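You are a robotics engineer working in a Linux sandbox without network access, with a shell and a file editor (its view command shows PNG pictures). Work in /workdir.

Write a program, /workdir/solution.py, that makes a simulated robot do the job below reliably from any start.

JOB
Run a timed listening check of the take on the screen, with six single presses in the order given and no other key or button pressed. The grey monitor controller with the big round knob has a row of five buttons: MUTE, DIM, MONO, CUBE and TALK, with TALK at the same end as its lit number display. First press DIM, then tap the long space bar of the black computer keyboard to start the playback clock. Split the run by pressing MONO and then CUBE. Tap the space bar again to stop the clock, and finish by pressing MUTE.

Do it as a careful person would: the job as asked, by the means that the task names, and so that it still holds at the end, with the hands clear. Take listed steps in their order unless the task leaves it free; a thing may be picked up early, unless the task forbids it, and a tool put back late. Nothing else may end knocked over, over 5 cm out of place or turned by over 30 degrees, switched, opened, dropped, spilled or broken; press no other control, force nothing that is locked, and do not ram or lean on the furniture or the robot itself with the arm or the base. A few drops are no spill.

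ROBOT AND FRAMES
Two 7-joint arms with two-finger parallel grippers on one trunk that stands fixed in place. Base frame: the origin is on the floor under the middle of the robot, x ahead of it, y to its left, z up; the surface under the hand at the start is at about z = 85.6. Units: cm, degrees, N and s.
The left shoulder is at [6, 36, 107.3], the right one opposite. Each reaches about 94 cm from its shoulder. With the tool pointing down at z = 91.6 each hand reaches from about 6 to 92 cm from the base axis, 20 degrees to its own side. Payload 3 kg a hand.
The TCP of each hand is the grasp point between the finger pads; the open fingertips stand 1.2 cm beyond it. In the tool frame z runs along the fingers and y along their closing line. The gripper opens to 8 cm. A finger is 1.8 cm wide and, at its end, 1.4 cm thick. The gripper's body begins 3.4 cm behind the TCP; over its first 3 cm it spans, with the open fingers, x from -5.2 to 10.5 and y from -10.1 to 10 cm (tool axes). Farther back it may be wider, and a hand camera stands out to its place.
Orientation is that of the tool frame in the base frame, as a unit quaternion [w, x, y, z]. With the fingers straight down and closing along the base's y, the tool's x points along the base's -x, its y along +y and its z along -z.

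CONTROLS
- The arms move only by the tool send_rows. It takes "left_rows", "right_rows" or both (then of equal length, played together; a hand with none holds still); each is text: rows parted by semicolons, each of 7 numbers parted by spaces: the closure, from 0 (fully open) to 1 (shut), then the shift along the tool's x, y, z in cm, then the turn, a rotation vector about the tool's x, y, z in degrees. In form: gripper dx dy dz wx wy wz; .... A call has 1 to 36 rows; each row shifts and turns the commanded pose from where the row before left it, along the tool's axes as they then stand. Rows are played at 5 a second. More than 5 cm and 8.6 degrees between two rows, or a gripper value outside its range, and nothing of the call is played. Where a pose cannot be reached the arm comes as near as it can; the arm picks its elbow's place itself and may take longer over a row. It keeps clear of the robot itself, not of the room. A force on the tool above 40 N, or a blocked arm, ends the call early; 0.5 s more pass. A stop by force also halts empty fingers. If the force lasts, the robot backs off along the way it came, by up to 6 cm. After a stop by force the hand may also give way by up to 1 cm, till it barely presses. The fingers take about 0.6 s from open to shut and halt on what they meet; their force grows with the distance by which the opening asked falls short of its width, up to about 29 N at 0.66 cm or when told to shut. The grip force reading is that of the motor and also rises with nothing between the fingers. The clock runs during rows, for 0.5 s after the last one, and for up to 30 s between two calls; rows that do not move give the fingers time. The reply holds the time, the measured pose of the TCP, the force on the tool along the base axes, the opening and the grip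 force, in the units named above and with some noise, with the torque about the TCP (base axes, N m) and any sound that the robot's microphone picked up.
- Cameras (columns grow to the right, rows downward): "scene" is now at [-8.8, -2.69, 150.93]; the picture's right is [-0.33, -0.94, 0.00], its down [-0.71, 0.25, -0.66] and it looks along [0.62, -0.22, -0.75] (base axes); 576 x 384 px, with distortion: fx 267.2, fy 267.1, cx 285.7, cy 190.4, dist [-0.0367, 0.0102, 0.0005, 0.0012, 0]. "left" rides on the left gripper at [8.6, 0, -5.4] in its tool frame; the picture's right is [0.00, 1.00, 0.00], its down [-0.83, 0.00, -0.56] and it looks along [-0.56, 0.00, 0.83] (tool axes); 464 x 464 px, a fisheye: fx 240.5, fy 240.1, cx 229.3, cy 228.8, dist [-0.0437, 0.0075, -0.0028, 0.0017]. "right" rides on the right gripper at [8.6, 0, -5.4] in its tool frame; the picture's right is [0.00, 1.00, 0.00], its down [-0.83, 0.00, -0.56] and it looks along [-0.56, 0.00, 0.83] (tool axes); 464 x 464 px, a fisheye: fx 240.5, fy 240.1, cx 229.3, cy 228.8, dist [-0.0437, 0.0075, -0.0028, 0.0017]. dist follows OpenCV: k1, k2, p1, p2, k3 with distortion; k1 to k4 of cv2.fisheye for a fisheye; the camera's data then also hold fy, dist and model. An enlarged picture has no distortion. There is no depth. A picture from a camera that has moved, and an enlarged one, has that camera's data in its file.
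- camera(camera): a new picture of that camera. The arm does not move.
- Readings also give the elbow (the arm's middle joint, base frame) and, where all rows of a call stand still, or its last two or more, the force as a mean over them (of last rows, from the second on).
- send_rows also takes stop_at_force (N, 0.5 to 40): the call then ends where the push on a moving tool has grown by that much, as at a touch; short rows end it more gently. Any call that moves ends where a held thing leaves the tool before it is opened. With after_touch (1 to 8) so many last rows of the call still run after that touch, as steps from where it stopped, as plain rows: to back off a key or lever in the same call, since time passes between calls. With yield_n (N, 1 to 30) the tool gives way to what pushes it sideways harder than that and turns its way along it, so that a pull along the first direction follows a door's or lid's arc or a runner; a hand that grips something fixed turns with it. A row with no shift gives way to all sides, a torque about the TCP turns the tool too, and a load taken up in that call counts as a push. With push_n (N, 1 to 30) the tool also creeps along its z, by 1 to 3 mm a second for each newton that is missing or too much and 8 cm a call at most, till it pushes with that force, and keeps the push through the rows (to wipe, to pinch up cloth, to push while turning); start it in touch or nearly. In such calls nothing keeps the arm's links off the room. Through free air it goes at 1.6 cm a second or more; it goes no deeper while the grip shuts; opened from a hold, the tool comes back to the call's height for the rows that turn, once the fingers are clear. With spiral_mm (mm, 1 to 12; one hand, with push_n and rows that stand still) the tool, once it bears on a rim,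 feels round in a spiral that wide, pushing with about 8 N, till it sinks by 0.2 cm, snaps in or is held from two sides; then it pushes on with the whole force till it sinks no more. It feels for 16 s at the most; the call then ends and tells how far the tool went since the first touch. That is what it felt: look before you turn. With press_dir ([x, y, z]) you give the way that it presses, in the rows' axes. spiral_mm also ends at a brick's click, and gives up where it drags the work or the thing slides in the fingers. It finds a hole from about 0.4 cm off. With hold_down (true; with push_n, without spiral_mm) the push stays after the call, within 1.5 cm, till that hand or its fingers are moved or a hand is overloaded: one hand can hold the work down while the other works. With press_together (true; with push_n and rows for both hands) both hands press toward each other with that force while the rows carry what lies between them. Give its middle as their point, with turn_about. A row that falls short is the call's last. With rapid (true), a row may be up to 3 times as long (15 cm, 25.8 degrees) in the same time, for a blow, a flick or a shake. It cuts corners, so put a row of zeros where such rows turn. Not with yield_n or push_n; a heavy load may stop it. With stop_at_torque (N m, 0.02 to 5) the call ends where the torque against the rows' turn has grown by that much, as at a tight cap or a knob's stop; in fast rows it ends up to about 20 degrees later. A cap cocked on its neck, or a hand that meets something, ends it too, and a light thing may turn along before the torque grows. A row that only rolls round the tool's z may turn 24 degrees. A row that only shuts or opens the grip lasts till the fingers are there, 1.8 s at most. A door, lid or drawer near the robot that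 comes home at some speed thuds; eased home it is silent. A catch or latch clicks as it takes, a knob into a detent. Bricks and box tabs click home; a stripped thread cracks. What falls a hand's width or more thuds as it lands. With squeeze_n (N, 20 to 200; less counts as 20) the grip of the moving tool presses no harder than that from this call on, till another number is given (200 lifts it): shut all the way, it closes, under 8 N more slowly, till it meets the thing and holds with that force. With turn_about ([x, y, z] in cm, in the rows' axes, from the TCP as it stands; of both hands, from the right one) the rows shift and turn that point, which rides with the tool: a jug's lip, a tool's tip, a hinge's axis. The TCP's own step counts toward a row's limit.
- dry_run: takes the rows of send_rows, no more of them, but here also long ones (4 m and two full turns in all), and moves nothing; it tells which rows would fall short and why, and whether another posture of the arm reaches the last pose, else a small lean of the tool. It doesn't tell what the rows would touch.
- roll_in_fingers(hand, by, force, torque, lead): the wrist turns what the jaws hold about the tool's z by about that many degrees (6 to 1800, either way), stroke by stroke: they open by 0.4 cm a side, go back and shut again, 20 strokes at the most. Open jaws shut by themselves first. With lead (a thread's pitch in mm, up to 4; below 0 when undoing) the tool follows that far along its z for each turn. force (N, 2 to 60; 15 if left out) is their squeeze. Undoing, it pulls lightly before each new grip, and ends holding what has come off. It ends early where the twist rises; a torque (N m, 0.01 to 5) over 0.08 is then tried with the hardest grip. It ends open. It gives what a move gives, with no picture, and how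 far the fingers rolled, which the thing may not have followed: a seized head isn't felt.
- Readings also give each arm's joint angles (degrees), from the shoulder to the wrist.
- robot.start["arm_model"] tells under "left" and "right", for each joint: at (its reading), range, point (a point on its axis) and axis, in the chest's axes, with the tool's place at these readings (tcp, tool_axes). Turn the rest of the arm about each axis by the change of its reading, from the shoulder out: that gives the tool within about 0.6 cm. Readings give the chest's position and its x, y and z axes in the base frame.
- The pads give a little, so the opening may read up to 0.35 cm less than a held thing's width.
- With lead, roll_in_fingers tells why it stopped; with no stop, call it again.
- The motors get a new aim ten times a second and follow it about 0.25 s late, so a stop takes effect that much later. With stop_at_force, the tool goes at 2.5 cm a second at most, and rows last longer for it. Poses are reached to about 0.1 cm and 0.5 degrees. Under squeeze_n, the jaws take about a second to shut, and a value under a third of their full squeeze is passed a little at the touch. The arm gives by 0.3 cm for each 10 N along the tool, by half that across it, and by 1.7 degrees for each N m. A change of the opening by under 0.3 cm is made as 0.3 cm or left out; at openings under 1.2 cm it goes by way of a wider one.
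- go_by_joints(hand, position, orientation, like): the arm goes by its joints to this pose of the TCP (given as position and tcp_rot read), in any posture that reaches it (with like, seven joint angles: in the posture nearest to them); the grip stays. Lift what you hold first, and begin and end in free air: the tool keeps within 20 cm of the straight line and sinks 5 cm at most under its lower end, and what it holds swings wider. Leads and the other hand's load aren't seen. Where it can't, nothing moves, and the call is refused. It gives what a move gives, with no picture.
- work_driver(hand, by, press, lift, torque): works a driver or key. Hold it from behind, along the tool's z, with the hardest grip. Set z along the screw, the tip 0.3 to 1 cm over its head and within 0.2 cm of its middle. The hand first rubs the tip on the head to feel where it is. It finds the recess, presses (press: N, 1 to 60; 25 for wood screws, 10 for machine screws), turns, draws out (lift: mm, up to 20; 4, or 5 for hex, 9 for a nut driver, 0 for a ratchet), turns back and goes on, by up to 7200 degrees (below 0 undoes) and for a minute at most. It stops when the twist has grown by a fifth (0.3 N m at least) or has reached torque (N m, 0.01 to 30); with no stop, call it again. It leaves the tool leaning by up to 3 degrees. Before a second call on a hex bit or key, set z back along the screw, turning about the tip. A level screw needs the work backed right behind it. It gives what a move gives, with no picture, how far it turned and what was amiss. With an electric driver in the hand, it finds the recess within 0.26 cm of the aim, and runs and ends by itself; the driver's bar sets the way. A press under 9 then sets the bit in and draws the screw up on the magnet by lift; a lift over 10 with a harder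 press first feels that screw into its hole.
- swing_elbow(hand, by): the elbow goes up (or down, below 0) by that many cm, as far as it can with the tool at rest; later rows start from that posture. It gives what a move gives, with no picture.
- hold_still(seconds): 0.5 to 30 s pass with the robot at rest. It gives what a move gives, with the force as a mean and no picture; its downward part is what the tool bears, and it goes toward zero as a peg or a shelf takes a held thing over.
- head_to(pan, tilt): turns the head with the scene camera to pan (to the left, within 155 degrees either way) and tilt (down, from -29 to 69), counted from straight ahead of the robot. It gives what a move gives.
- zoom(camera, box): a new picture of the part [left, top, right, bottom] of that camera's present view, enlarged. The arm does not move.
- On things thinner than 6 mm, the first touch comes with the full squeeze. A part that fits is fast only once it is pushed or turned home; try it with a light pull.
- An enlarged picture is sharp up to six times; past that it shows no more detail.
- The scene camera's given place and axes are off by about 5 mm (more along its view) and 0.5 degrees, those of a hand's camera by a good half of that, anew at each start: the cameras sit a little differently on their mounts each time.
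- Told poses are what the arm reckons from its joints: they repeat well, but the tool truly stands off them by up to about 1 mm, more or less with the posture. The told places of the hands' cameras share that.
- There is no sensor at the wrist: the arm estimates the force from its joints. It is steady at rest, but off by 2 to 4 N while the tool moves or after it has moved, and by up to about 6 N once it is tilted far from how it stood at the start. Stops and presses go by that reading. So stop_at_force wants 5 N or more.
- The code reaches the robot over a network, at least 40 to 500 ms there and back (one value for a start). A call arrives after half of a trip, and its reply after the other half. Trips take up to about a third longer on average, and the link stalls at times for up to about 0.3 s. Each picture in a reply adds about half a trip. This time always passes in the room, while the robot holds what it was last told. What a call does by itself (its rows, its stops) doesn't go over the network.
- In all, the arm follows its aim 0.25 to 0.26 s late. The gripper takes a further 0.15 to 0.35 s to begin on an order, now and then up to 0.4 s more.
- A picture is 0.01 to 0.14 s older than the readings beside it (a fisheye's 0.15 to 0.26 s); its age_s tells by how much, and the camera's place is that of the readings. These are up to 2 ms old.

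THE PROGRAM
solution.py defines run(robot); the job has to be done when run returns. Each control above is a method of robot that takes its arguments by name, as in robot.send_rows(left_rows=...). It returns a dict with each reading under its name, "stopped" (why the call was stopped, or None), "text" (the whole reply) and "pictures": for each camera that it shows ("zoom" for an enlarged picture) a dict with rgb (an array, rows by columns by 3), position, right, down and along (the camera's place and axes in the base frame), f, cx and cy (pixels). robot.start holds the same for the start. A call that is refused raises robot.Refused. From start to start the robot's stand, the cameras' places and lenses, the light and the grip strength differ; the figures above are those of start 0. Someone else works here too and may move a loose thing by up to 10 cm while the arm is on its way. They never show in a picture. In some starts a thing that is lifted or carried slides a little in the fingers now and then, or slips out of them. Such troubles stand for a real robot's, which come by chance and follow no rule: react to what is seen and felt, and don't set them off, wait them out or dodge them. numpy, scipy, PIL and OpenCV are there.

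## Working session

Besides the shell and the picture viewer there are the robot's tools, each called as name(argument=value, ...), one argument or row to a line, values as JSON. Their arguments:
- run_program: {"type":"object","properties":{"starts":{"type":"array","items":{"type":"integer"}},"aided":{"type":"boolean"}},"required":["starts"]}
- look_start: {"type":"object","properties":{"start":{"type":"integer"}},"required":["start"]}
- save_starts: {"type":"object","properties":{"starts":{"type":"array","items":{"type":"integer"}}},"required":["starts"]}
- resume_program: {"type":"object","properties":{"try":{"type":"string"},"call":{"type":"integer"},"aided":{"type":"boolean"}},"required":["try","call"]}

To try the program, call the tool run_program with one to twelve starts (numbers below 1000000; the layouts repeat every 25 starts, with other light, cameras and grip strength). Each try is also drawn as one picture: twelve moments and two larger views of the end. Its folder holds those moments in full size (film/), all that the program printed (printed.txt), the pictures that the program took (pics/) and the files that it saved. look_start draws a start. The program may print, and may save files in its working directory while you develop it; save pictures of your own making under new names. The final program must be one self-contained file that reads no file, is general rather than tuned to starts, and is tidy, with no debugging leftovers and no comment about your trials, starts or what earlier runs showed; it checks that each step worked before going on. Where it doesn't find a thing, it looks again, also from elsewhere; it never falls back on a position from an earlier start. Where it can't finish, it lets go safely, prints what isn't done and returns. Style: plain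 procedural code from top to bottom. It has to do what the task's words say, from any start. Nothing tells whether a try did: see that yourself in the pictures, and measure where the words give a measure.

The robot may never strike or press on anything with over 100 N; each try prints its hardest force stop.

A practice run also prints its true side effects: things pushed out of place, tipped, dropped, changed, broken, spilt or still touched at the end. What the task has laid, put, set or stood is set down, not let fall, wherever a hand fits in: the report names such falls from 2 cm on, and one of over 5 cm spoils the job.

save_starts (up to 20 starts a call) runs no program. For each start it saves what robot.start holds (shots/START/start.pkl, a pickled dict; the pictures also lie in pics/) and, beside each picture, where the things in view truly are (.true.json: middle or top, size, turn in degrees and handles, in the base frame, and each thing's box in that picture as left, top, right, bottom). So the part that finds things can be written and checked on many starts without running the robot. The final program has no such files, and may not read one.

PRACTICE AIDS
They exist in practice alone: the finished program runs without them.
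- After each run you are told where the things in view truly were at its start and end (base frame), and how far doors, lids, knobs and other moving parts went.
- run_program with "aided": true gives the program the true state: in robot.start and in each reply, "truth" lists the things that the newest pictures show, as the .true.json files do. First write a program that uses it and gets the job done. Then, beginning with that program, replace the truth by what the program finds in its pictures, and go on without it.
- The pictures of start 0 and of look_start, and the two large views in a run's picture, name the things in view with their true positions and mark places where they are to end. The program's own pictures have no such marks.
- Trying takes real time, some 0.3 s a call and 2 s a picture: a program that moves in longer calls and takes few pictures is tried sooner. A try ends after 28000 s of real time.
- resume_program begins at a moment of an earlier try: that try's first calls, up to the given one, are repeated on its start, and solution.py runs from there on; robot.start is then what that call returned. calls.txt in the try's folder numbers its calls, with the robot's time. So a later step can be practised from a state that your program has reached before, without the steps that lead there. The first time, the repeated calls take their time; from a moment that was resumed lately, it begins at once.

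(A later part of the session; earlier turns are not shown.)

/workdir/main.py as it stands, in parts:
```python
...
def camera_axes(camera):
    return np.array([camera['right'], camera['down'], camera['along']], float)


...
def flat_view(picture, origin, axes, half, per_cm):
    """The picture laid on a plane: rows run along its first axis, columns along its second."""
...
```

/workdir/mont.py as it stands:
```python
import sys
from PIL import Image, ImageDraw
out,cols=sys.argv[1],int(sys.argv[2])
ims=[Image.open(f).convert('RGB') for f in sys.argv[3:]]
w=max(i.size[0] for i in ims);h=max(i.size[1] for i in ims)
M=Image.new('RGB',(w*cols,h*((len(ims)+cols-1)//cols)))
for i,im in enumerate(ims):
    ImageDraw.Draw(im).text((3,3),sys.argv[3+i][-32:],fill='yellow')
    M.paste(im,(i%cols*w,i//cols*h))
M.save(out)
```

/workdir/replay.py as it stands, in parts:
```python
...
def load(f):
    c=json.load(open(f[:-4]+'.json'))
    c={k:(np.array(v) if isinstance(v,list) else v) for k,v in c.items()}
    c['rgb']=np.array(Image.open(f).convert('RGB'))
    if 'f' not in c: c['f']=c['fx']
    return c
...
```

```bash
cd /workdir && cat runs/046_start101/calls.txt | cut -c1-110; echo; cat runs/046_start212/calls.txt | cut -c1-110 | head -60; for d in runs/046_*; do cmp $d/solution.py solution.py; echo $d $(wc -l < $d/calls.txt) $(grep -c click $d/calls.txt) $(cat $d/printed.txt); done
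```

```text
1 2.4 s send_rows
2 4.7 s send_rows
3 6.2 s head_to
4 6.7 s camera
5 13.1 s send_rows
6 13.6 s zoom
7 15.8 s send_rows
8 16.2 s zoom
9 19.2 s send_rows
10 19.6 s zoom
11 23.6 s send_rows
12 24.1 s zoom
13 26.3 s send_rows
14 26.8 s zoom
15 28.4 s send_rows
16 28.9 s zoom
17 30.9 s send_rows
18 31.4 s zoom
19 34.0 s send_rows
20 35.7 s send_rows
21 36.8 s send_rows
22 38.0 s send_rows
23 40.2 s send_rows
24 40.6 s zoom
25 44.8 s send_rows
26 46.3 s head_to
27 46.8 s camera
28 51.4 s send_rows
29 51.9 s zoom
30 54.2 s send_rows
31 54.7 s zoom
32 56.9 s send_rows
33 57.3 s zoom
34 59.0 s send_rows
35 59.4 s zoom
36 61.5 s send_rows
37 63.4 s head_to
38 63.8 s camera
39 65.5 s head_to
40 66.0 s camera
41 67.8 s send_rows
42 69.5 s send_rows
43 70.8 s send_rows
44 72.1 s send_rows
45 73.7 s send_rows
46 75.1 s head_to
47 75.5 s camera
48 79.3 s send_rows
49 79.7 s zoom
50 81.7 s send_rows
51 82.2 s zoom
52 84.8 s send_rows
53 86.5 s send_rows
54 87.7 s send_rows
55 88.9 s send_rows
56 91.2 s send_rows
57 91.7 s zoom
58 93.7 s send_rows
59 94.2 s zoom
60 96.2 s send_rows
61 96.7 s zoom
62 99.3 s send_rows
63 101.0 s send_rows
64 102.2 s send_rows
65 103.4 s send_rows
66 105.8 s send_rows
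67 106.2 s zoom
68 110.1 s send_rows
69 110.5 s zoom
70 112.5 s send_rows
71 114.0 s head_to
72 114.4 s camera
73 116.2 s send_rows
74 117.9 s send_rows
75 119.1 s send_rows
76 120.2 s send_rows
77 121.8 s send_rows
78 123.3 s head_to
79 123.7 s camera
80 127.5 s send_rows
81 127.9 s zoom
82 130.1 s send_rows
83 130.6 s zoom
84 133.2 s send_rows
85 134.9 s send_rows
86 136.1 s send_rows
87 137.3 s send_rows
88 139.6 s send_rows
89 140.0 s zoom
90 142.2 s send_rows

1 2.3 s send_rows
2 4.5 s send_rows
3 5.8 s head_to
4 6.0 s camera
5 11.3 s send_rows
6 11.4 s zoom
7 13.1 s send_rows
8 13.2 s zoom
9 15.5 s send_rows
10 15.6 s zoom
11 19.1 s send_rows
12 19.2 s zoom
13 20.9 s send_rows
14 21.0 s zoom
15 22.2 s send_rows
16 22.3 s zoom
17 23.8 s send_rows
18 23.9 s zoom
19 26.0 s send_rows
20 27.4 s send_rows
21 28.1 s send_rows
22 28.9 s send_rows
23 31.0 s send_rows
24 31.1 s zoom
25 34.5 s send_rows
26 35.6 s head_to
27 35.7 s camera
28 39.6 s send_rows
29 39.7 s zoom
30 41.6 s send_rows
31 41.7 s zoom
32 43.3 s send_rows
33 43.4 s zoom
34 44.5 s send_rows
35 44.6 s zoom
36 46.1 s send_rows
37 47.7 s head_to
38 47.8 s camera
39 49.0 s head_to
40 49.0 s camera
41 50.3 s send_rows
42 51.8 s send_rows
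43 52.5 s send_rows
44 53.4 s send_rows
45 54.5 s send_rows
46 55.6 s head_to
47 55.7 s camera
48 59.0 s send_rows
49 59.1 s zoom
50 60.6 s send_rows
51 60.7 s zoom
52 62.6 s send_rows
53 64.0 s send_rows
54 64.8 s send_rows
55 65.6 s send_rows
56 67.4 s send_rows
57 67.5 s zoom
58 69.0 s send_rows
59 69.1 s zoom
60 70.6 s send_rows
runs/046_start101 90 0 Pressed in order: DIM, space bar, MONO, CUBE, space bar, MUTE.
runs/046_start1090 90 0 Pressed in order: DIM, space bar, MONO, CUBE, space bar, MUTE.
runs/046_start2118 90 0 Pressed in order: DIM, space bar, MONO, CUBE, space bar, MUTE.
runs/046_start212 94 0 Pressed in order: DIM, space bar, MONO, CUBE, space bar, MUTE.
runs/046_start3224 90 0 Pressed in order: DIM, space bar, MONO, CUBE, space bar, MUTE.
runs/046_start323 90 0 Pressed in order: DIM, space bar, MONO, CUBE, space bar, MUTE.
runs/046_start434 90 0 Pressed in order: DIM, space bar, MONO, CUBE, space bar, MUTE.
runs/046_start545 90 0 Pressed in order: DIM, space bar, MONO, CUBE, space bar, MUTE.
runs/046_start656 90 0 Pressed in order: DIM, space bar, MONO, CUBE, space bar, MUTE.
runs/046_start767 90 0 Pressed in order: DIM, space bar, MONO, CUBE, space bar, MUTE.
runs/046_start878 90 0 Pressed in order: DIM, space bar, MONO, CUBE, space bar, MUTE.
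runs/046_start989 90 0 Pressed in order: DIM, space bar, MONO, CUBE, space bar, MUTE.
```

View /workdir/runs/046_start101/film.png

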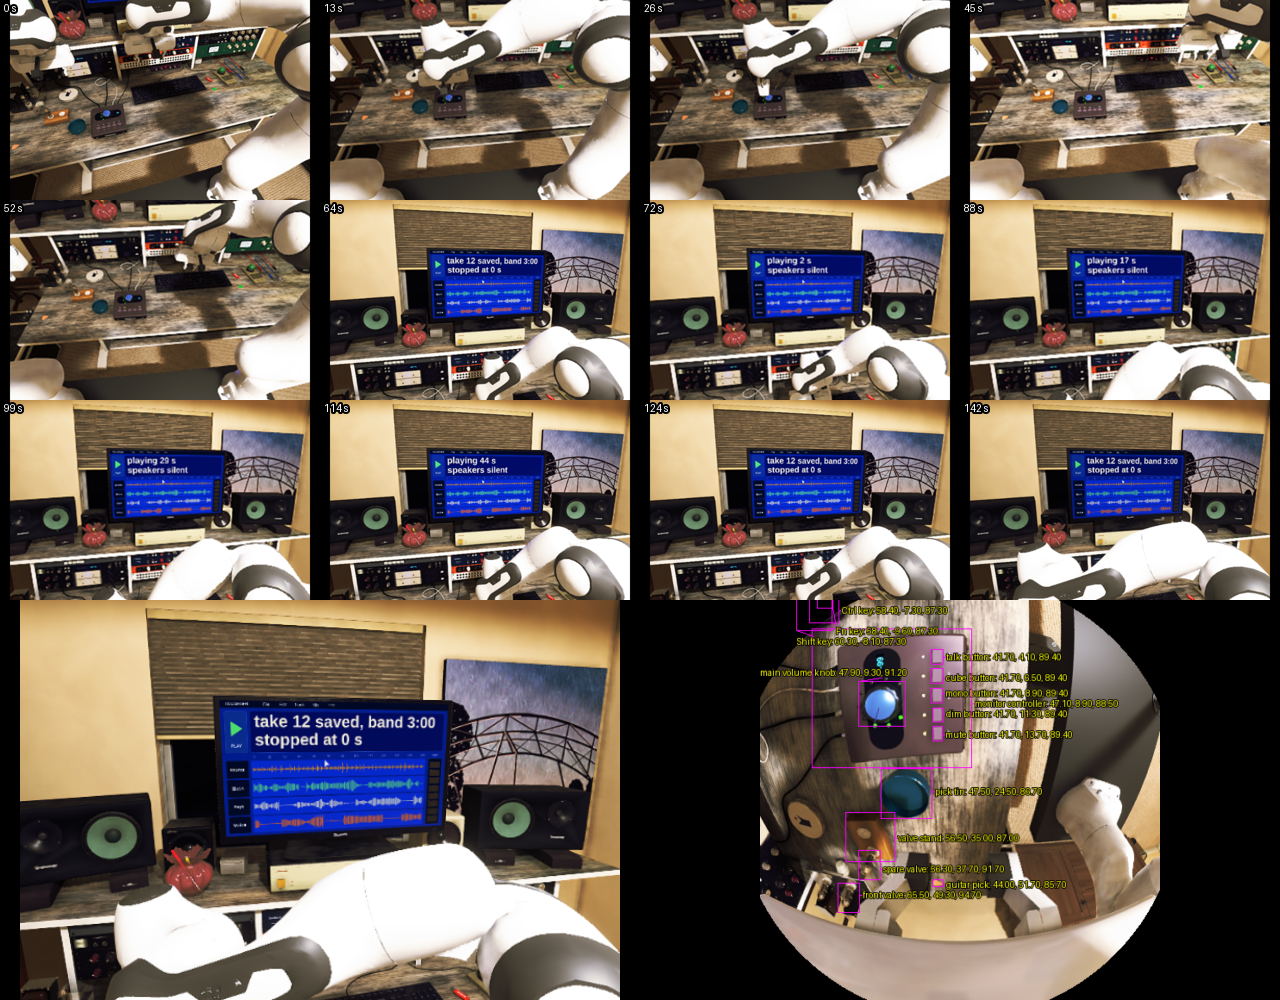

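```bash
cd /workdir && diff <(cut -d' ' -f4 runs/046_start101/calls.txt) <(cut -d' ' -f4 runs/046_start212/calls.txt); sed -n 58,94p runs/046_start212/calls.txt; ls runs/046_start212/pics | grep png | tr '\n' ' '
```

```text
62a63,66
> zoom
> send_rows
> zoom
> send_rows
58 69.0 s send_rows
59 69.1 s zoom
60 70.6 s send_rows
61 70.7 s zoom
62 72.2 s send_rows
63 72.3 s zoom
64 73.8 s send_rows
65 73.9 s zoom
66 76.0 s send_rows
67 77.3 s send_rows
68 78.2 s send_rows
69 79.0 s send_rows
70 80.8 s send_rows
71 80.9 s zoom
72 83.9 s send_rows
73 84.0 s zoom
74 85.6 s send_rows
75 86.7 s head_to
76 86.8 s camera
77 88.0 s send_rows
78 89.4 s send_rows
79 90.2 s send_rows
80 91.0 s send_rows
81 92.3 s send_rows
82 93.4 s head_to
83 93.5 s camera
84 96.5 s send_rows
85 96.6 s zoom
86 98.3 s send_rows
87 98.5 s zoom
88 100.3 s send_rows
89 101.7 s send_rows
90 102.5 s send_rows
91 103.3 s send_rows
92 105.1 s send_rows
93 105.2 s zoom
94 106.9 s send_rows
000_left.png 000_right.png 000_scene.png 005_scene.png 008_zoom.png 010_zoom.png 012_zoom.png 015_zoom.png 017_zoom.png 019_zoom.png 021_zoom.png 029_zoom.png 032_scene.png 034_zoom.png 037_zoom.png 039_zoom.png 041_zoom.png 045_scene.png 047_scene.png 055_scene.png 057_zoom.png 059_zoom.png 066_zoom.png 069_zoom.png 071_zoom.png 073_zoom.png 075_zoom.png 082_zoom.png 085_zoom.png 088_scene.png 096_scene.png 098_zoom.png 100_zoom.png 107_zoom.png 
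```

View /workdir/runs/046_start212/film.png

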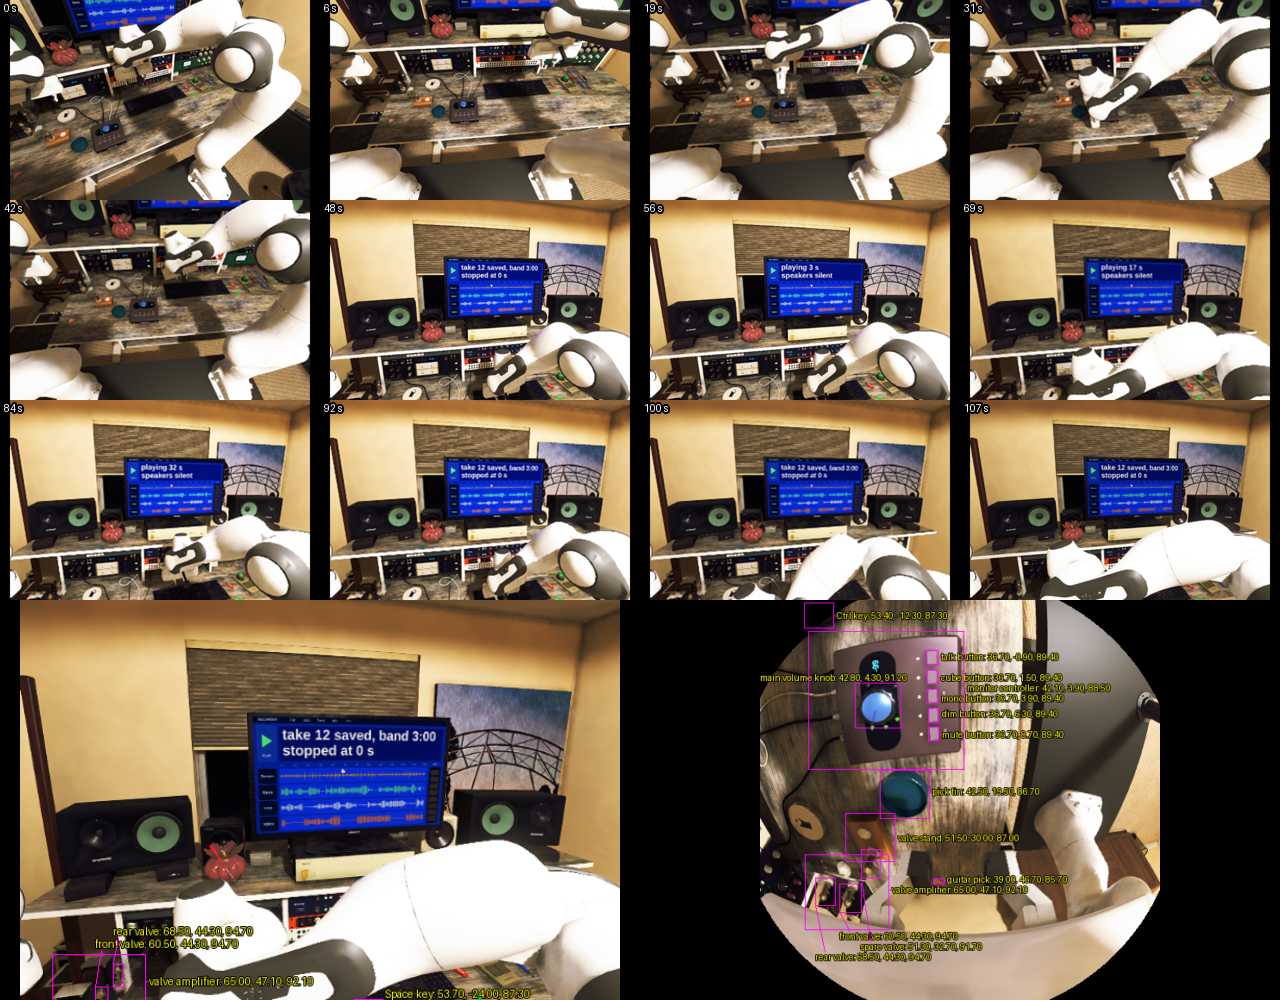

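```bash
cd /workdir && python mont.py /tmp/m.png 3 runs/046_start212/pics/{057,059,066,069,071,073}_zoom.png && python -c "
from PIL import Image
print(Image.open('/tmp/m.png').size)"; cat runs/046_start212/pics/066_zoom.json; ls; ls runs | wc -l
```

```text
(1392, 928)
{"position": [33.86, -3.64, 98.69], "right": [-1.0, 0.0047, 0.0019], "down": [0.0049, 0.8242, 0.5664], "along": [0.001, 0.5664, -0.8242], "f": 1731.0, "cx": 838.9, "cy": 93.1, "age_s": 0.203}an.py
an2.py
an3.py
an4.py
an5.py
an6.py
an7.py
an8.py
an9.py
bias.py
body.py
calib.py
collect.py
dbg_dim.png
dbg_kb1.png
dbg_probe.png
dev.py
dev_big.py
dev_big2.py
dev_clock.py
dev_dir.py
dev_firm.py
dev_geo.py
dev_grid.py
dev_moved.py
dev_phase.py
dev_probe.py
dev_probe2.py
dev_real.py
dev_rep.py
dev_silent.py
dev_step.py
dev_tap.py
dev_when.py
exp.py
kbdbg.py
lampviews.png
lib.py
main.py
main_tilt.py
main_v1.py
main_v2.py
main_v3.py
margins.py
mont.py
ov.py
phase.png
pics
plotprobe.py
replay.py
replay2.py
replay3.py
runs
shots
showlog.py
solution.py
start0
t1.py
t2.py
t3.py
t4.py
t5.py
t6.py
t7.py
t8.py
var.py
160
```

View /tmp/m.png

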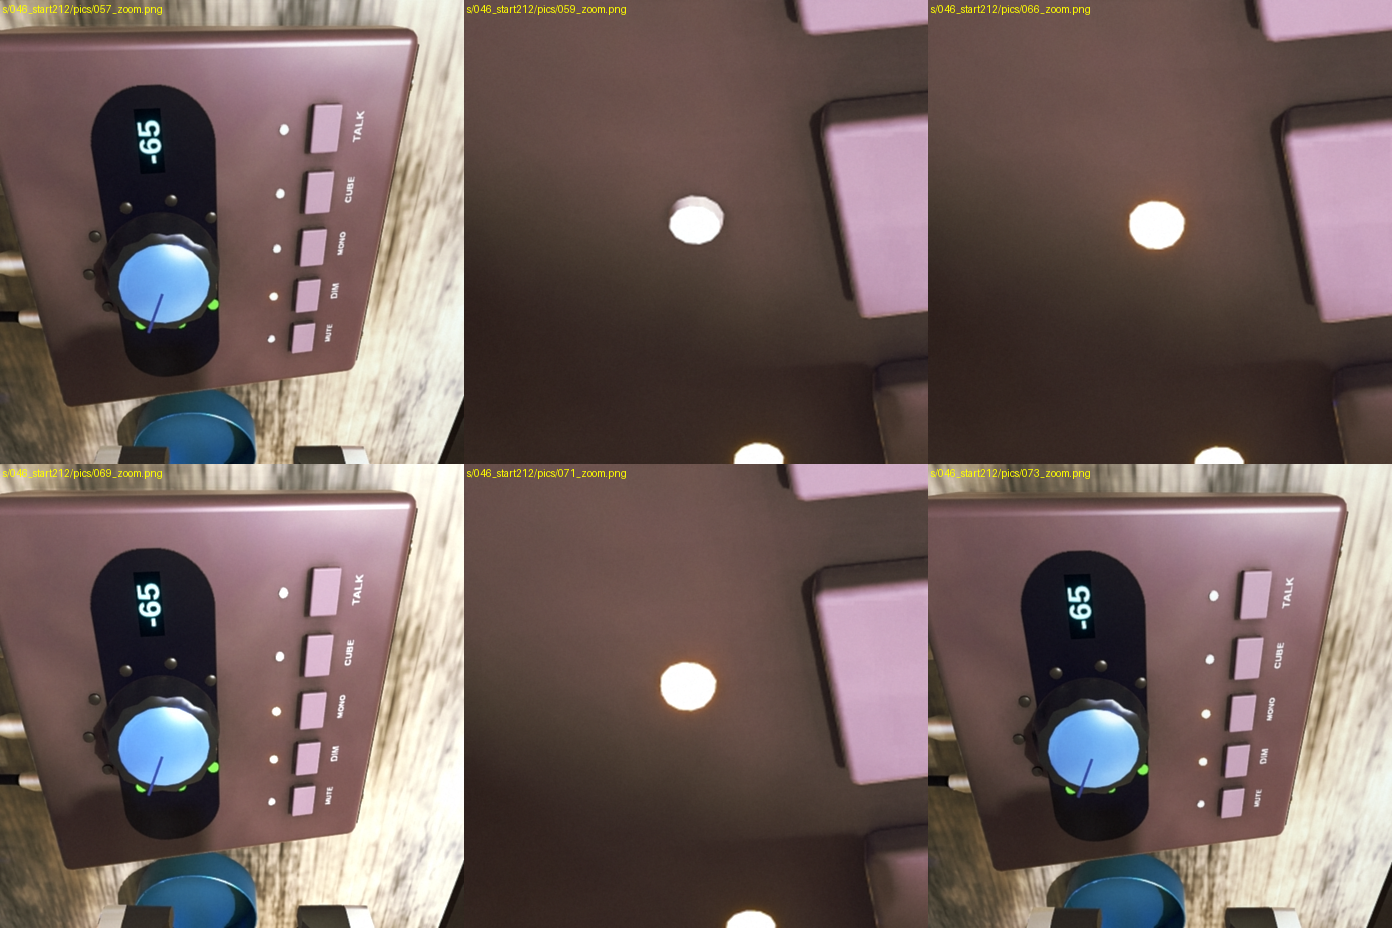

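```bash
cd /workdir && cat margins.py | head -80; python - <<'E'
import glob,json,collections
c=collections.Counter()
for f in glob.glob('runs/*/pics/*_zoom.json'):
    j=json.load(open(f))
    if j['f']>1400: c[f.split('/')[1].split('_')[0]]+=1
print(sorted(c.items()))
E
```

```text
import sys,pickle,glob,numpy as np,cv2,importlib
import main as M
def halo(e):
    lamp=e['lamp']
    picture = M.remounted(e['pic'], e['err'])
    view = M.flat_view(picture, lamp, np.eye(3), (0.7, 0.7), 100)
    red, green = view[..., 0], cv2.GaussianBlur(view[..., 1], (0, 0), 1.5)
    middle = np.unravel_index(cv2.GaussianBlur(green[45:-45, 45:-45], (0, 0), 6).argmax(), green[45:-45, 45:-45].shape)
    middle = tuple(np.add(middle, 45))
    _, blobs = cv2.connectedComponents((green > 0.6 * np.median(green) + 0.4 * green[middle]).astype(np.uint8))
    distance = cv2.distanceTransform((blobs != blobs[middle]).astype(np.uint8), cv2.DIST_L2, 3)
    near, far = red[(distance > 2) & (distance < 6)], red[(distance > 15) & (distance < 22)]
    return np.median(near)/np.median(far)
for run in sys.argv[1:]:
    d=pickle.load(open(run+'/log.pkl','rb'))
    out={'ctl':'','kb':'','lamp':[],'scr':[],'desk':[]}
    for e in d['log']:
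        if e['tag'] in('ctl','kb'):
            dev=M.CONTROLLER if e['tag']=='ctl' else M.KEYBOARD
            axes=M.device_axes(dev,e['yaw'])
            flat=M.flat_view(M.remounted(e['pic'],e['err']),e['middle'],axes,(6,dev['radius']+3),M.PER_CM)
            p=M.find_lamps(flat) if e['tag']=='ctl' else M.find_bar_ends(flat)
            out[e['tag']]+='x' if p is None else '.'
        elif e['tag']=='lamp_is_lit':
            out['lamp'].append(round(float(halo(e)),2))
        elif e['tag']=='clock_runs':
            red=e['pic']['rgb'][...,0]
            out['scr'].append(round(float(cv2.matchTemplate(red,d['state']['screen'][2],cv2.TM_CCOEFF_NORMED).max()),2))
        elif e['tag']=='find_on_desk':
            dev=M.CONTROLLER if e['device']['name']==M.CONTROLLER['name'] else M.KEYBOARD
            out['desk'].append(round(float(M.match_sketch(e['pic'],dev)[0]),2))
    print(run[5:],out)
[('006', 16), ('007', 49), ('008', 33), ('009', 273), ('010', 423), ('011', 488), ('012', 361), ('013', 9), ('014', 320), ('016', 48), ('018', 8), ('019', 80), ('020', 16), ('021', 84), ('024', 132), ('027', 980), ('028', 528), ('029', 2853), ('031', 1312), ('032', 28), ('033', 40), ('034', 8880), ('035', 9696), ('038', 3936), ('039', 9216), ('040', 16), ('041', 1632), ('042', 667), ('044', 2440), ('045', 24), ('046', 97)]
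```

```bash
cd /workdir && cat > lampset.py <<'E'
import glob,json,os,numpy as np,cv2
from PIL import Image
import main as M
def load(f):
    j=json.load(open(f)); j={k:(np.array(v,float) if isinstance(v,list) else v) for k,v in j.items()}
    j['rgb']=np.array(Image.open(f[:-5]+'.png').convert('RGB')); return j
def lamp_view(p,z=89.35):
    h,w=p['rgb'].shape[:2]
    ray=np.array([((w-1)/2-p['cx'])/p['f'],((h-1)/2-p['cy'])/p['f'],1])@M.camera_axes(p)
    lamp=p['position']+ray*(z-p['position'][2])/ray[2]
    return M.flat_view(p,lamp,np.eye(3),(0.7,0.7),100)
def rings(view):
    green=cv2.GaussianBlur(view[...,1],(0,0),1.5)
    middle=np.unravel_index(cv2.GaussianBlur(green[45:-45,45:-45],(0,0),6).argmax(),green[45:-45,45:-45].shape)
    middle=tuple(np.add(middle,45))
    _,blobs=cv2.connectedComponents((green>0.6*np.median(green)+0.4*green[middle]).astype(np.uint8))
    return cv2.distanceTransform((blobs!=blobs[middle]).astype(np.uint8),cv2.DIST_L2,3)
def lampfiles(run):
    return [f for f in sorted(glob.glob(run+'/pics/*_zoom.json'),key=lambda f:int(os.path.basename(f).split('_')[0])) if json.load(open(f))['f']>1400]
E
cat > an10.py <<'E'
from lampset import *
import sys
rows=[]
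for run in sorted(glob.glob('runs/04[56]_*')):
    out=[];o2=[];ims=[]
    for f in lampfiles(run):
        v=lamp_view(load(f)); d=rings(v)
        near,far=(d>2)&(d<6),(d>15)&(d<22)
        out.append(np.median(v[...,0][near])/np.median(v[...,0][far]))
        c=np.log(v[...,0]+10)-np.log(v[...,2]+10)
        o2.append(np.median(c[near])-np.median(c[far]))
        ims.append(v.astype(np.uint8))
    print(run[5:].ljust(16),np.round(out,2),np.round(o2,2))
    ims+= [np.zeros_like(ims[0])]*(9-len(ims))
    rows.append(np.hstack(ims))
Image.fromarray(np.vstack(rows)).resize((9*100,len(rows)*100)).save('/tmp/m.png')
E
python an10.py
```

```text
045_start0       [0.94 1.15 0.94 1.14 0.96 1.16 0.96 1.19] [-0.01  0.18 -0.01  0.17 -0.    0.18  0.    0.19]
045_start1       [0.94 1.28 0.94 1.33 0.93 1.27 0.97 1.31] [ 0.    0.29  0.    0.32 -0.01  0.25  0.    0.3 ]
045_start8       [0.95 1.32 0.94 1.32 0.94 1.26 0.99 1.33] [-0.    0.3  -0.01  0.28 -0.01  0.25 -0.    0.31]
046_start101     [0.94 1.29 0.93 1.31 0.93 1.31 0.95 1.3 ] [-0.01  0.27 -0.01  0.27 -0.01  0.28 -0.    0.28]
046_start1090    [0.94 1.29 0.95 1.32 0.94 1.33 0.96 1.3 ] [-0.01  0.29 -0.01  0.28 -0.    0.29 -0.    0.28]
046_start2118    [0.93 1.32 0.93 1.33 0.95 1.26 0.94 1.32] [-0.    0.3  -0.01  0.28 -0.    0.24 -0.01  0.26]
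046_start212     [0.93 1.13 0.92 1.12 1.13 0.95 1.14 0.96 1.14] [-0.01  0.17 -0.    0.17  0.17 -0.    0.18 -0.    0.17]
046_start3224    [0.97 1.32 0.96 1.32 0.95 1.3  0.99 1.35] [-0.    0.31 -0.01  0.29  0.    0.26  0.    0.32]
046_start323     [0.94 1.31 0.95 1.3  0.95 1.27 0.96 1.27] [-0.01  0.27 -0.    0.25 -0.01  0.24  0.    0.26]
046_start434     [0.92 1.17 0.93 1.18 0.94 1.16 0.95 1.19] [-0.    0.19 -0.01  0.19 -0.    0.19  0.    0.2 ]
046_start545     [0.93 1.26 0.94 1.3  0.94 1.3  0.95 1.33] [-0.01  0.25 -0.    0.27 -0.01  0.26 -0.    0.28]
046_start656     [0.92 1.18 0.92 1.14 0.95 1.17 0.96 1.19] [-0.    0.19 -0.01  0.19 -0.01  0.19  0.    0.2 ]
046_start767     [0.94 1.29 0.95 1.34 0.94 1.29 0.95 1.32] [-0.01  0.27 -0.01  0.29 -0.01  0.28 -0.01  0.29]
046_start878     [0.91 1.18 0.94 1.16 0.94 1.17 0.94 1.19] [-0.01  0.22 -0.01  0.19 -0.01  0.2  -0.01  0.21]
046_start989     [0.93 1.3  0.93 1.27 0.94 1.25 0.94 1.28] [-0.01  0.27 -0.01  0.25 -0.01  0.25 -0.01  0.25]
```

View /tmp/m.png

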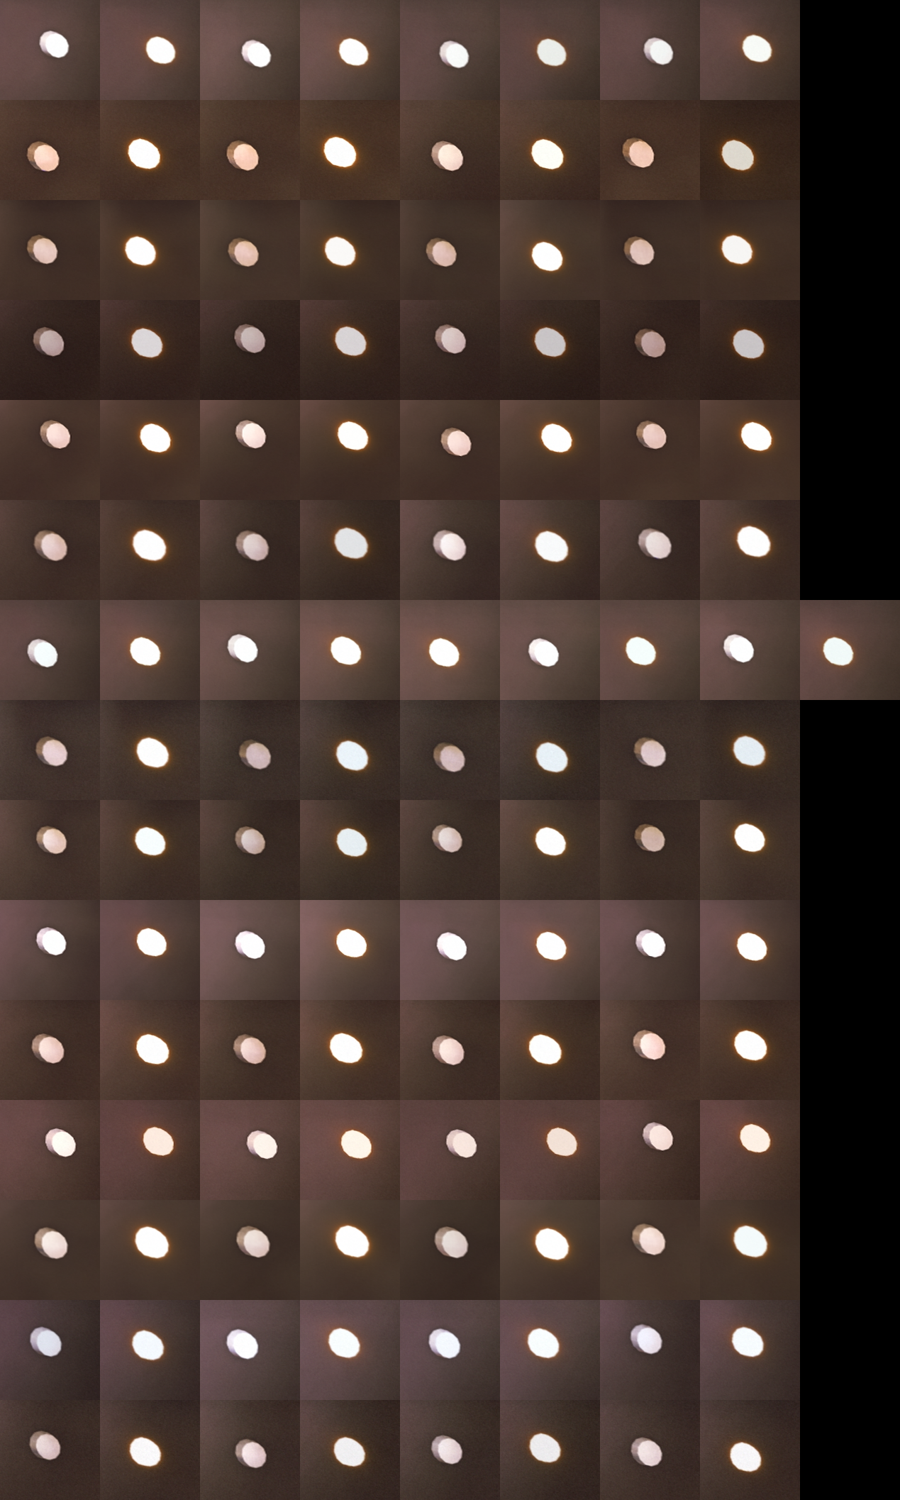

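```bash
cd /workdir && nproc && cat > an11.py <<'E'
from lampset import *
import sys,pickle
from multiprocessing import Pool
cv2.setNumThreads(1)
def one(run):
    res=[]
    fs=lampfiles(run)
    if not run.startswith('runs/044'): fs=fs[:60]
    for f in fs:
        try:
            v=lamp_view(load(f)); d=rings(v)
        except Exception as e: continue
        near,far=(d>2)&(d<6),(d>15)&(d<22)
        if not far.any() or not near.any(): res.append((f,np.nan,np.nan)); continue
        c=np.log(v[...,0]+10)-np.log(v[...,2]+10)
        res.append((f,np.median(v[...,0][near])/np.median(v[...,0][far]),np.median(c[near])-np.median(c[far])))
    return run,res
runs=[r for r in sorted(glob.glob('runs/0*')) if int(r[5:8])>=19]
with Pool(4) as p: R=p.map(one,runs,chunksize=1)
pickle.dump(R,open('/tmp/lamps.pkl','wb'))
for run,res in R:
    if not res: continue
    a=np.array([r[1:] for r in res]); lit=a[:,1]>0.07
    f=lambda x:'%.2f..%.2f'%(x.min(),x.max()) if len(x) else '-'
    print(run[5:].ljust(16),len(a),'dark',(~lit).sum(),f(a[~lit,0]),f(a[~lit,1]),' lit',lit.sum(),f(a[lit,0]),f(a[lit,1]))
E
time python an11.py
```

```text
2
019_start14      8 dark 4 0.98..0.99 -0.00..0.00  lit 4 1.37..1.41 0.35..0.37
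019_start15      8 dark 4 0.98..1.00 -0.00..0.01  lit 4 1.34..1.37 0.33..0.34
019_start16      8 dark 4 0.96..0.99 -0.01..0.00  lit 4 1.30..1.34 0.29..0.32
019_start17      8 dark 4 0.97..1.01 -0.00..0.00  lit 4 1.33..1.36 0.31..0.33
019_start18      8 dark 4 0.97..1.01 -0.00..0.00  lit 4 1.31..1.35 0.30..0.33
019_start19      8 dark 4 0.98..1.00 0.00..0.01  lit 4 1.31..1.37 0.31..0.33
019_start20      8 dark 4 0.97..0.99 0.00..0.01  lit 4 1.33..1.34 0.30..0.32
019_start21      8 dark 4 0.98..0.99 -0.00..0.00  lit 4 1.37..1.39 0.33..0.34
019_start22      8 dark 4 0.98..0.99 -0.00..0.01  lit 4 1.32..1.38 0.31..0.35
019_start23      8 dark 4 0.97..1.01 0.01..0.02  lit 4 1.32..1.34 0.31..0.32
020_start15      8 dark 4 0.99..1.00 -0.00..0.00  lit 4 1.32..1.40 0.33..0.37
020_start23      8 dark 4 0.98..1.01 0.01..0.02  lit 4 1.32..1.37 0.31..0.35
021_start3       28 dark 15 0.95..0.99 -0.01..0.00  lit 13 1.28..1.31 0.24..0.29
021_start4       28 dark 15 0.97..1.01 -0.00..0.01  lit 13 1.32..1.40 0.31..0.36
021_start5       28 dark 14 0.96..1.01 -0.00..0.01  lit 14 1.33..1.40 0.32..0.37
024_start3       44 dark 24 0.96..1.01 -0.00..0.00  lit 20 1.35..1.37 0.32..0.34
024_start4       44 dark 23 0.96..1.01 -0.00..0.01  lit 21 1.38..1.42 0.35..0.39
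024_start5       44 dark 22 0.97..1.01 -0.00..0.01  lit 22 1.35..1.40 0.34..0.38
027_start3       60 dark 31 0.94..0.99 -0.01..0.00  lit 29 1.28..1.33 0.26..0.30
027_start4       60 dark 32 0.97..1.02 -0.00..0.01  lit 28 1.35..1.40 0.32..0.37
027_start5       60 dark 30 0.98..1.01 -0.00..0.01  lit 30 1.33..1.41 0.32..0.37
027_start6       60 dark 30 0.95..1.00 -0.00..0.01  lit 30 1.27..1.33 0.24..0.31
027_start7       60 dark 30 0.96..1.00 -0.00..0.01  lit 30 1.36..1.39 0.33..0.36
028_start3       60 dark 31 0.94..0.99 -0.01..0.01  lit 29 1.28..1.33 0.25..0.30
028_start4       60 dark 31 0.97..1.02 -0.00..0.01  lit 29 1.37..1.41 0.34..0.37
028_start5       60 dark 30 0.97..1.00 -0.01..0.01  lit 30 1.35..1.40 0.32..0.37
028_start7       60 dark 33 0.98..1.00 -0.01..0.00  lit 27 1.36..1.40 0.33..0.37
029_start3       60 dark 30 0.98..1.00 -0.01..0.00  lit 30 1.34..1.38 0.30..0.35
029_start4       60 dark 31 0.98..1.01 -0.00..0.01  lit 29 1.38..1.43 0.35..0.39
029_start5       60 dark 31 0.98..1.01 -0.01..0.01  lit 29 1.33..1.41 0.32..0.37
031_start0       60 dark 35 0.96..0.99 -0.00..0.01  lit 25 1.28..1.32 0.24..0.30
031_start1       60 dark 32 0.97..1.01 -0.00..0.01  lit 28 1.33..1.37 0.31..0.35
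031_start2       60 dark 28 0.97..1.00 -0.01..0.01  lit 32 1.34..1.39 0.31..0.35
031_start3       60 dark 29 0.93..0.99 -0.01..0.00  lit 31 1.28..1.33 0.25..0.31
031_start4       60 dark 29 0.97..1.02 -0.00..0.01  lit 31 1.35..1.41 0.32..0.37
031_start5       60 dark 29 0.98..1.00 -0.00..0.01  lit 31 1.34..1.41 0.32..0.36
031_start6       60 dark 32 0.95..1.00 -0.00..0.01  lit 28 1.27..1.34 0.27..0.31
031_start7       60 dark 31 0.97..1.00 -0.01..0.00  lit 29 1.34..1.41 0.31..0.36
032_start0       28 dark 12 0.96..1.02 -0.00..0.01  lit 16 1.28..1.35 0.28..0.33
033_start0       40 dark 14 0.98..1.03 0.00..0.02  lit 26 1.31..1.37 0.29..0.34
034_start0       60 dark 33 0.98..1.00 -0.00..0.01  lit 27 1.30..1.35 0.29..0.34
034_start1       60 dark 30 0.99..1.02 -0.00..0.01  lit 30 1.34..1.41 0.32..0.37
034_start2       60 dark 32 0.99..1.02 0.00..0.01  lit 28 1.29..1.38 0.29..0.35
034_start3       60 dark 33 0.98..1.00 -0.01..0.00  lit 27 1.34..1.38 0.32..0.34
034_start4       60 dark 32 0.99..1.01 -0.00..0.01  lit 28 1.39..1.43 0.37..0.39
034_start5       60 dark 28 0.99..1.02 -0.00..0.01  lit 32 1.33..1.41 0.33..0.37
034_start6       60 dark 23 1.00..1.03 -0.00..0.01  lit 37 1.33..1.39 0.31..0.36
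034_start7       60 dark 29 0.99..1.01 -0.00..0.01  lit 31 1.35..1.43 0.32..0.38
034_start8       60 dark 29 0.98..1.02 0.00..0.01  lit 31 1.34..1.39 0.32..0.36
034_start9       60 dark 27 0.99..1.00 -0.00..0.01  lit 33 1.37..1.43 0.34..0.39
035_start0       60 dark 32 0.98..1.01 -0.00..0.01  lit 28 1.29..1.36 0.28..0.34
035_start1       60 dark 31 1.00..1.02 0.00..0.02  lit 29 1.34..1.40 0.32..0.37
035_start2       60 dark 30 1.00..1.02 -0.00..0.01  lit 30 1.31..1.39 0.30..0.36
035_start3       60 dark 28 0.98..1.01 -0.01..0.00  lit 32 1.36..1.39 0.32..0.35
035_start4       60 dark 31 0.98..1.01 -0.01..0.01  lit 29 1.39..1.43 0.37..0.40
035_start5       60 dark 30 1.00..1.02 0.00..0.01  lit 30 1.32..1.41 0.31..0.38
038_start1       60 dark 36 1.00..1.69 -0.00..0.07  lit 24 1.18..1.50 0.15..0.36
038_start2       60 dark 28 0.91..1.80 -0.01..0.06  lit 32 1.33..1.51 0.20..0.35
038_start3       60 dark 37 0.93..1.94 -0.01..0.03  lit 23 1.11..1.53 0.16..0.35
038_start4       60 dark 30 0.96..1.96 -0.01..0.03  lit 30 1.24..1.55 0.26..0.39
039_start0       60 dark 30 0.98..1.03 0.01..0.02  lit 30 1.32..1.37 0.31..0.35
039_start1       60 dark 29 0.98..1.04 0.01..0.03  lit 31 1.33..1.37 0.33..0.36
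039_start2       60 dark 29 0.98..1.04 0.00..0.03  lit 31 1.35..1.40 0.33..0.37
039_start3       60 dark 30 0.98..1.03 0.00..0.02  lit 30 1.37..1.41 0.33..0.38
039_start4       60 dark 28 1.00..1.04 0.01..0.03  lit 32 1.34..1.44 0.33..0.42
039_start5       60 dark 29 0.97..1.01 -0.00..0.02  lit 31 1.34..1.39 0.35..0.39
040_start0       8 dark 4 0.92..0.98 -0.01..0.00  lit 4 1.14..1.17 0.17..0.18
040_start7       8 dark 4 0.93..0.95 -0.01..0.00  lit 4 1.30..1.36 0.28..0.31
041_start0       60 dark 31 0.92..0.97 -0.01..-0.00  lit 29 1.13..1.16 0.17..0.19
041_start1       60 dark 31 0.92..0.97 -0.01..0.00  lit 29 1.26..1.32 0.25..0.33
041_start2       60 dark 31 0.92..0.96 -0.02..-0.00  lit 29 1.17..1.31 0.19..0.28
041_start3       60 dark 31 0.93..0.99 -0.01..0.00  lit 29 1.15..1.18 0.17..0.20
041_start4       60 dark 31 0.92..0.96 -0.02..-0.00  lit 29 1.25..1.34 0.25..0.32
041_start5       60 dark 31 0.91..0.96 -0.01..-0.00  lit 29 1.22..1.35 0.22..0.33
041_start6       60 dark 31 0.91..0.96 -0.01..-0.00  lit 29 1.13..1.19 0.17..0.21
041_start7       60 dark 31 0.92..0.95 -0.01..-0.01  lit 29 1.26..1.34 0.25..0.32
042_start0       23 dark 12 0.93..0.94 -0.01..-0.00  lit 11 1.14..1.18 0.18..0.20
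042_start1       60 dark 32 0.93..0.96 -0.01..0.01  lit 28 1.26..1.32 0.25..0.32
042_start2       60 dark 30 0.91..0.95 -0.01..0.00  lit 30 1.18..1.31 0.20..0.28
042_start3       60 dark 31 0.93..0.98 -0.01..0.00  lit 29 1.14..1.20 0.17..0.20
042_start4       60 dark 32 0.92..0.95 -0.01..0.00  lit 28 1.27..1.34 0.26..0.32
042_start5       60 dark 31 0.92..0.97 -0.01..0.01  lit 29 1.19..1.35 0.20..0.33
042_start6       60 dark 30 0.91..0.95 -0.01..0.01  lit 30 1.12..1.21 0.18..0.22
042_start7       60 dark 31 0.92..0.95 -0.02..-0.00  lit 29 1.25..1.32 0.24..0.29
044_start0       244 dark 124 0.92..0.98 -0.01..0.00  lit 120 1.13..1.17 0.17..0.19
044_start1       244 dark 124 0.92..0.95 -0.02..0.01  lit 120 1.20..1.31 0.22..0.32
044_start14      244 dark 124 0.91..0.97 -0.02..0.01  lit 120 1.17..1.36 0.21..0.35
044_start2       244 dark 124 0.91..0.96 -0.02..0.01  lit 120 1.15..1.30 0.18..0.27
044_start21      244 dark 124 0.93..0.97 -0.02..0.00  lit 120 1.19..1.33 0.19..0.31
044_start3       244 dark 124 0.92..0.99 -0.01..0.00  lit 120 1.14..1.18 0.17..0.19
044_start4       244 dark 124 0.93..0.98 -0.01..0.01  lit 120 1.22..1.35 0.24..0.34
044_start6       244 dark 124 0.92..0.98 -0.01..0.00  lit 120 1.13..1.18 0.17..0.21
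044_start7       244 dark 124 0.92..0.96 -0.02..0.00  lit 120 1.21..1.33 0.22..0.30
044_start8       244 dark 124 0.91..0.97 -0.02..0.01  lit 120 1.16..1.34 0.19..0.29
045_start0       8 dark 4 0.94..0.96 -0.01..0.00  lit 4 1.14..1.19 0.17..0.19
045_start1       8 dark 4 0.93..0.97 -0.01..0.00  lit 4 1.27..1.33 0.25..0.32
045_start8       8 dark 4 0.94..0.99 -0.01..-0.00  lit 4 1.26..1.33 0.25..0.31
046_start101     8 dark 4 0.93..0.95 -0.01..-0.00  lit 4 1.29..1.31 0.27..0.28
046_start1090    8 dark 4 0.94..0.96 -0.01..-0.00  lit 4 1.29..1.33 0.28..0.29
046_start2118    8 dark 4 0.93..0.95 -0.01..-0.00  lit 4 1.26..1.33 0.24..0.30
046_start212     9 dark 4 0.92..0.96 -0.01..-0.00  lit 5 1.12..1.14 0.17..0.18
046_start3224    8 dark 4 0.95..0.99 -0.01..0.00  lit 4 1.30..1.35 0.26..0.32
046_start323     8 dark 4 0.94..0.96 -0.01..0.00  lit 4 1.27..1.31 0.24..0.27
046_start434     8 dark 4 0.92..0.95 -0.01..0.00  lit 4 1.16..1.19 0.19..0.20
046_start545     8 dark 4 0.93..0.95 -0.01..-0.00  lit 4 1.26..1.33 0.25..0.28
046_start656     8 dark 4 0.92..0.96 -0.01..0.00  lit 4 1.14..1.19 0.19..0.20
046_start767     8 dark 4 0.94..0.95 -0.01..-0.01  lit 4 1.29..1.34 0.27..0.29
046_start878     8 dark 4 0.91..0.94 -0.01..-0.01  lit 4 1.16..1.19 0.19..0.22
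046_start989     8 dark 4 0.93..0.94 -0.01..-0.01  lit 4 1.25..1.30 0.25..0.27
real	1m8.673s
user	1m51.459s
sys	0m18.435s
```

```bash
cd /workdir && ls -d runs/044*; diff runs/044_start*/solution.py solution.py 2>/dev/null | head -5; d=$(ls -d runs/044* | head -1); diff $d/solution.py solution.py; for d in runs/044*; do echo $d; tail -4 $d/printed.txt | cut -c1-300; done
```

```text
runs/044_start0
runs/044_start1
runs/044_start14
runs/044_start2
runs/044_start21
runs/044_start3
runs/044_start4
runs/044_start6
runs/044_start7
runs/044_start8
18c18
< LOOK_HEIGHT = 12
---
> LOOK_HEIGHTS = (12, 12, 14, 16, 13)
80c80
< def move(robot, goal, attitude, hand='right', stride=4.0):
---
> def move(robot, goal, attitude, hand='right'):
85c85
<     count = int(max(np.linalg.norm(shift) / stride, np.degrees(np.linalg.norm(twist)) / 8)) + 1
---
>     count = int(max(np.linalg.norm(shift) / 4, np.degrees(np.linalg.norm(twist)) / 8)) + 1
90c90
<     clicked = send(robot, steps + [np.zeros(6)], hand)
---
>     send(robot, steps + [np.zeros(6)], hand)
93d92
<     return clicked
278c277
< def sight_marks(robot, device, middle, yaw, view):
---
> def sight_marks(robot, device, middle, yaw, view, height):
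283c282
<     move(robot, target - LOOK_HEIGHT * attitude[:, 2], attitude)
---
>     move(robot, target - height * attitude[:, 2], attitude)
301c300
< def measure(robot, device):
---
> def measure(robot, device, height):
306c305
<         picture, marks = sight_marks(robot, device, middle, yaw, view)
---
>         picture, marks = sight_marks(robot, device, middle, yaw, view, height)
331c330
<     for _ in range(5):
---
>     for height in LOOK_HEIGHTS:
333c332
<             known = measure(robot, device)
---
>             known = measure(robot, device, height)
335c334
<             _, marks = sight_marks(robot, device, *middle_and_yaw(known), device['views'][-1])
---
>             _, marks = sight_marks(robot, device, *middle_and_yaw(known), device['views'][-1], height)
453,485d451
< 
< import pickle
< def run(robot):
<     state.clear()
<     state.update(reply=robot.start, mount_error=np.zeros(6))
<     park(robot, 'left')
<     rng = np.random.default_rng(int(robot.start['left_position'][0] * 100))
<     data = []
<     trace = []
<     class P:
<         def __getattr__(self, n):
<             if n != 'send_rows': return getattr(robot, n)
<             def g(**kw):
<                 r = robot.send_rows(**kw)
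<                 q = ([t['now'] for t in r['truth'] if t['name'] == part] + [-1])[0]
<                 trace.append((r['right_position'][2], q, r.get('heard'), r['stopped'], r['right_wrist_force'][2]))
<                 return r
<             return g
<     for name in ['DIM', 'space bar', 'MONO', 'CUBE', 'MUTE']:
<         part = name.lower() + ' button' if name in BUTTONS else 'Space key'
<         key = find_key(robot, name)
<         before = switched_on(robot, key)
<         for rep in range(N * (1 if name in BUTTONS else 2)):
<             k = dict(key, touch=key['touch'] + rng.uniform(-1, 1, 3) * [.08, .1, .02])
<             trace.clear()
<             clicked = stroke(P(), k)
<             after = switched_on(robot, k)
<             data.append(dict(name=name, clicked=clicked, before=before, after=after, z=k['touch'][2], trace=list(trace)))
<             before = after
<         pickle.dump(data, open('real.pkl', 'wb'))
<     send(robot, [(0, 0, -3, 0, 0, 0)] * 5)
<     print(len(data), [d['name'] for d in data if d['before'] == d['after']])
< N = 60
runs/044_start0
360 []
runs/044_start1
360 []
runs/044_start14
360 []
runs/044_start2
360 []
runs/044_start21
360 []
runs/044_start3
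360 ['MUTE']
runs/044_start4
360 []
runs/044_start6
360 []
runs/044_start7
360 []
runs/044_start8
360 ['MUTE']
```

```bash
cd /workdir && python - <<'E'
import pickle,numpy as np
R=dict(pickle.load(open('/tmp/lamps.pkl','rb')))
for run in sorted(R):
    if not run.startswith('runs/044'): continue
    lit=np.array([r[2]>0.08 for r in R[run]]).reshape(4,61)
    print(run,[(n,i) for n,row in zip(['DIM','MONO','CUBE','MUTE'],lit) for i in range(60) if row[i]==row[i+1]])
for s in (3,8):
    D=pickle.load(open(f'runs/044_start{s}/real.pkl','rb'))
    for i,d in enumerate(D):
        if d['before']==d['after']:
            for e in D[i-1:i+2]: print(s,e['name'],e['clicked'],e['before'],e['after'],round(e['z'],2),e['trace'])
E
```

```text
runs/044_start0 []
runs/044_start1 []
runs/044_start14 []
runs/044_start2 []
runs/044_start21 []
runs/044_start3 [('MUTE', 20)]
runs/044_start4 []
runs/044_start6 []
runs/044_start7 []
runs/044_start8 [('MUTE', 2)]
3 MUTE True True False 90.78 [(91.96, -0.0, None, None, 0.1), (91.07, -0.0, None, None, -0.2), (90.6, 0.14, 'click', None, 0.7), (92.99, -0.0, None, None, -3.3)]
3 MUTE True False False 90.79 [(92.01, -0.0, None, None, -1.3), (91.07, -0.0, None, None, -2.1), (90.55, 0.16, 'click', None, 1.2), (92.99, -0.0, None, None, -2.6)]
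3 MUTE True False True 90.8 [(91.99, -0.0, None, None, -1.3), (91.09, -0.0, None, None, -2.2), (90.52, 0.2, 'click', None, 1.8), (93.01, -0.0, None, None, -0.8)]
8 MUTE True True False 90.78 [(92.01, -0.0, None, None, 0.2), (91.08, -0.0, None, None, 0.3), (90.57, 0.17, 'click', None, 2.8), (92.92, -0.0, None, None, -1.4)]
8 MUTE True False False 90.77 [(91.92, -0.0, None, None, -1.2), (91.0, -0.0, None, None, -0.8), (90.58, 0.16, 'click', None, 0.9), (92.97, -0.0, None, None, -1.5)]
8 MUTE True False True 90.77 [(91.93, -0.0, None, None, -1.3), (91.07, -0.0, None, None, 0.1), (90.53, 0.18, 'click', None, 2.2), (92.89, -0.0, None, None, -1.5)]
```

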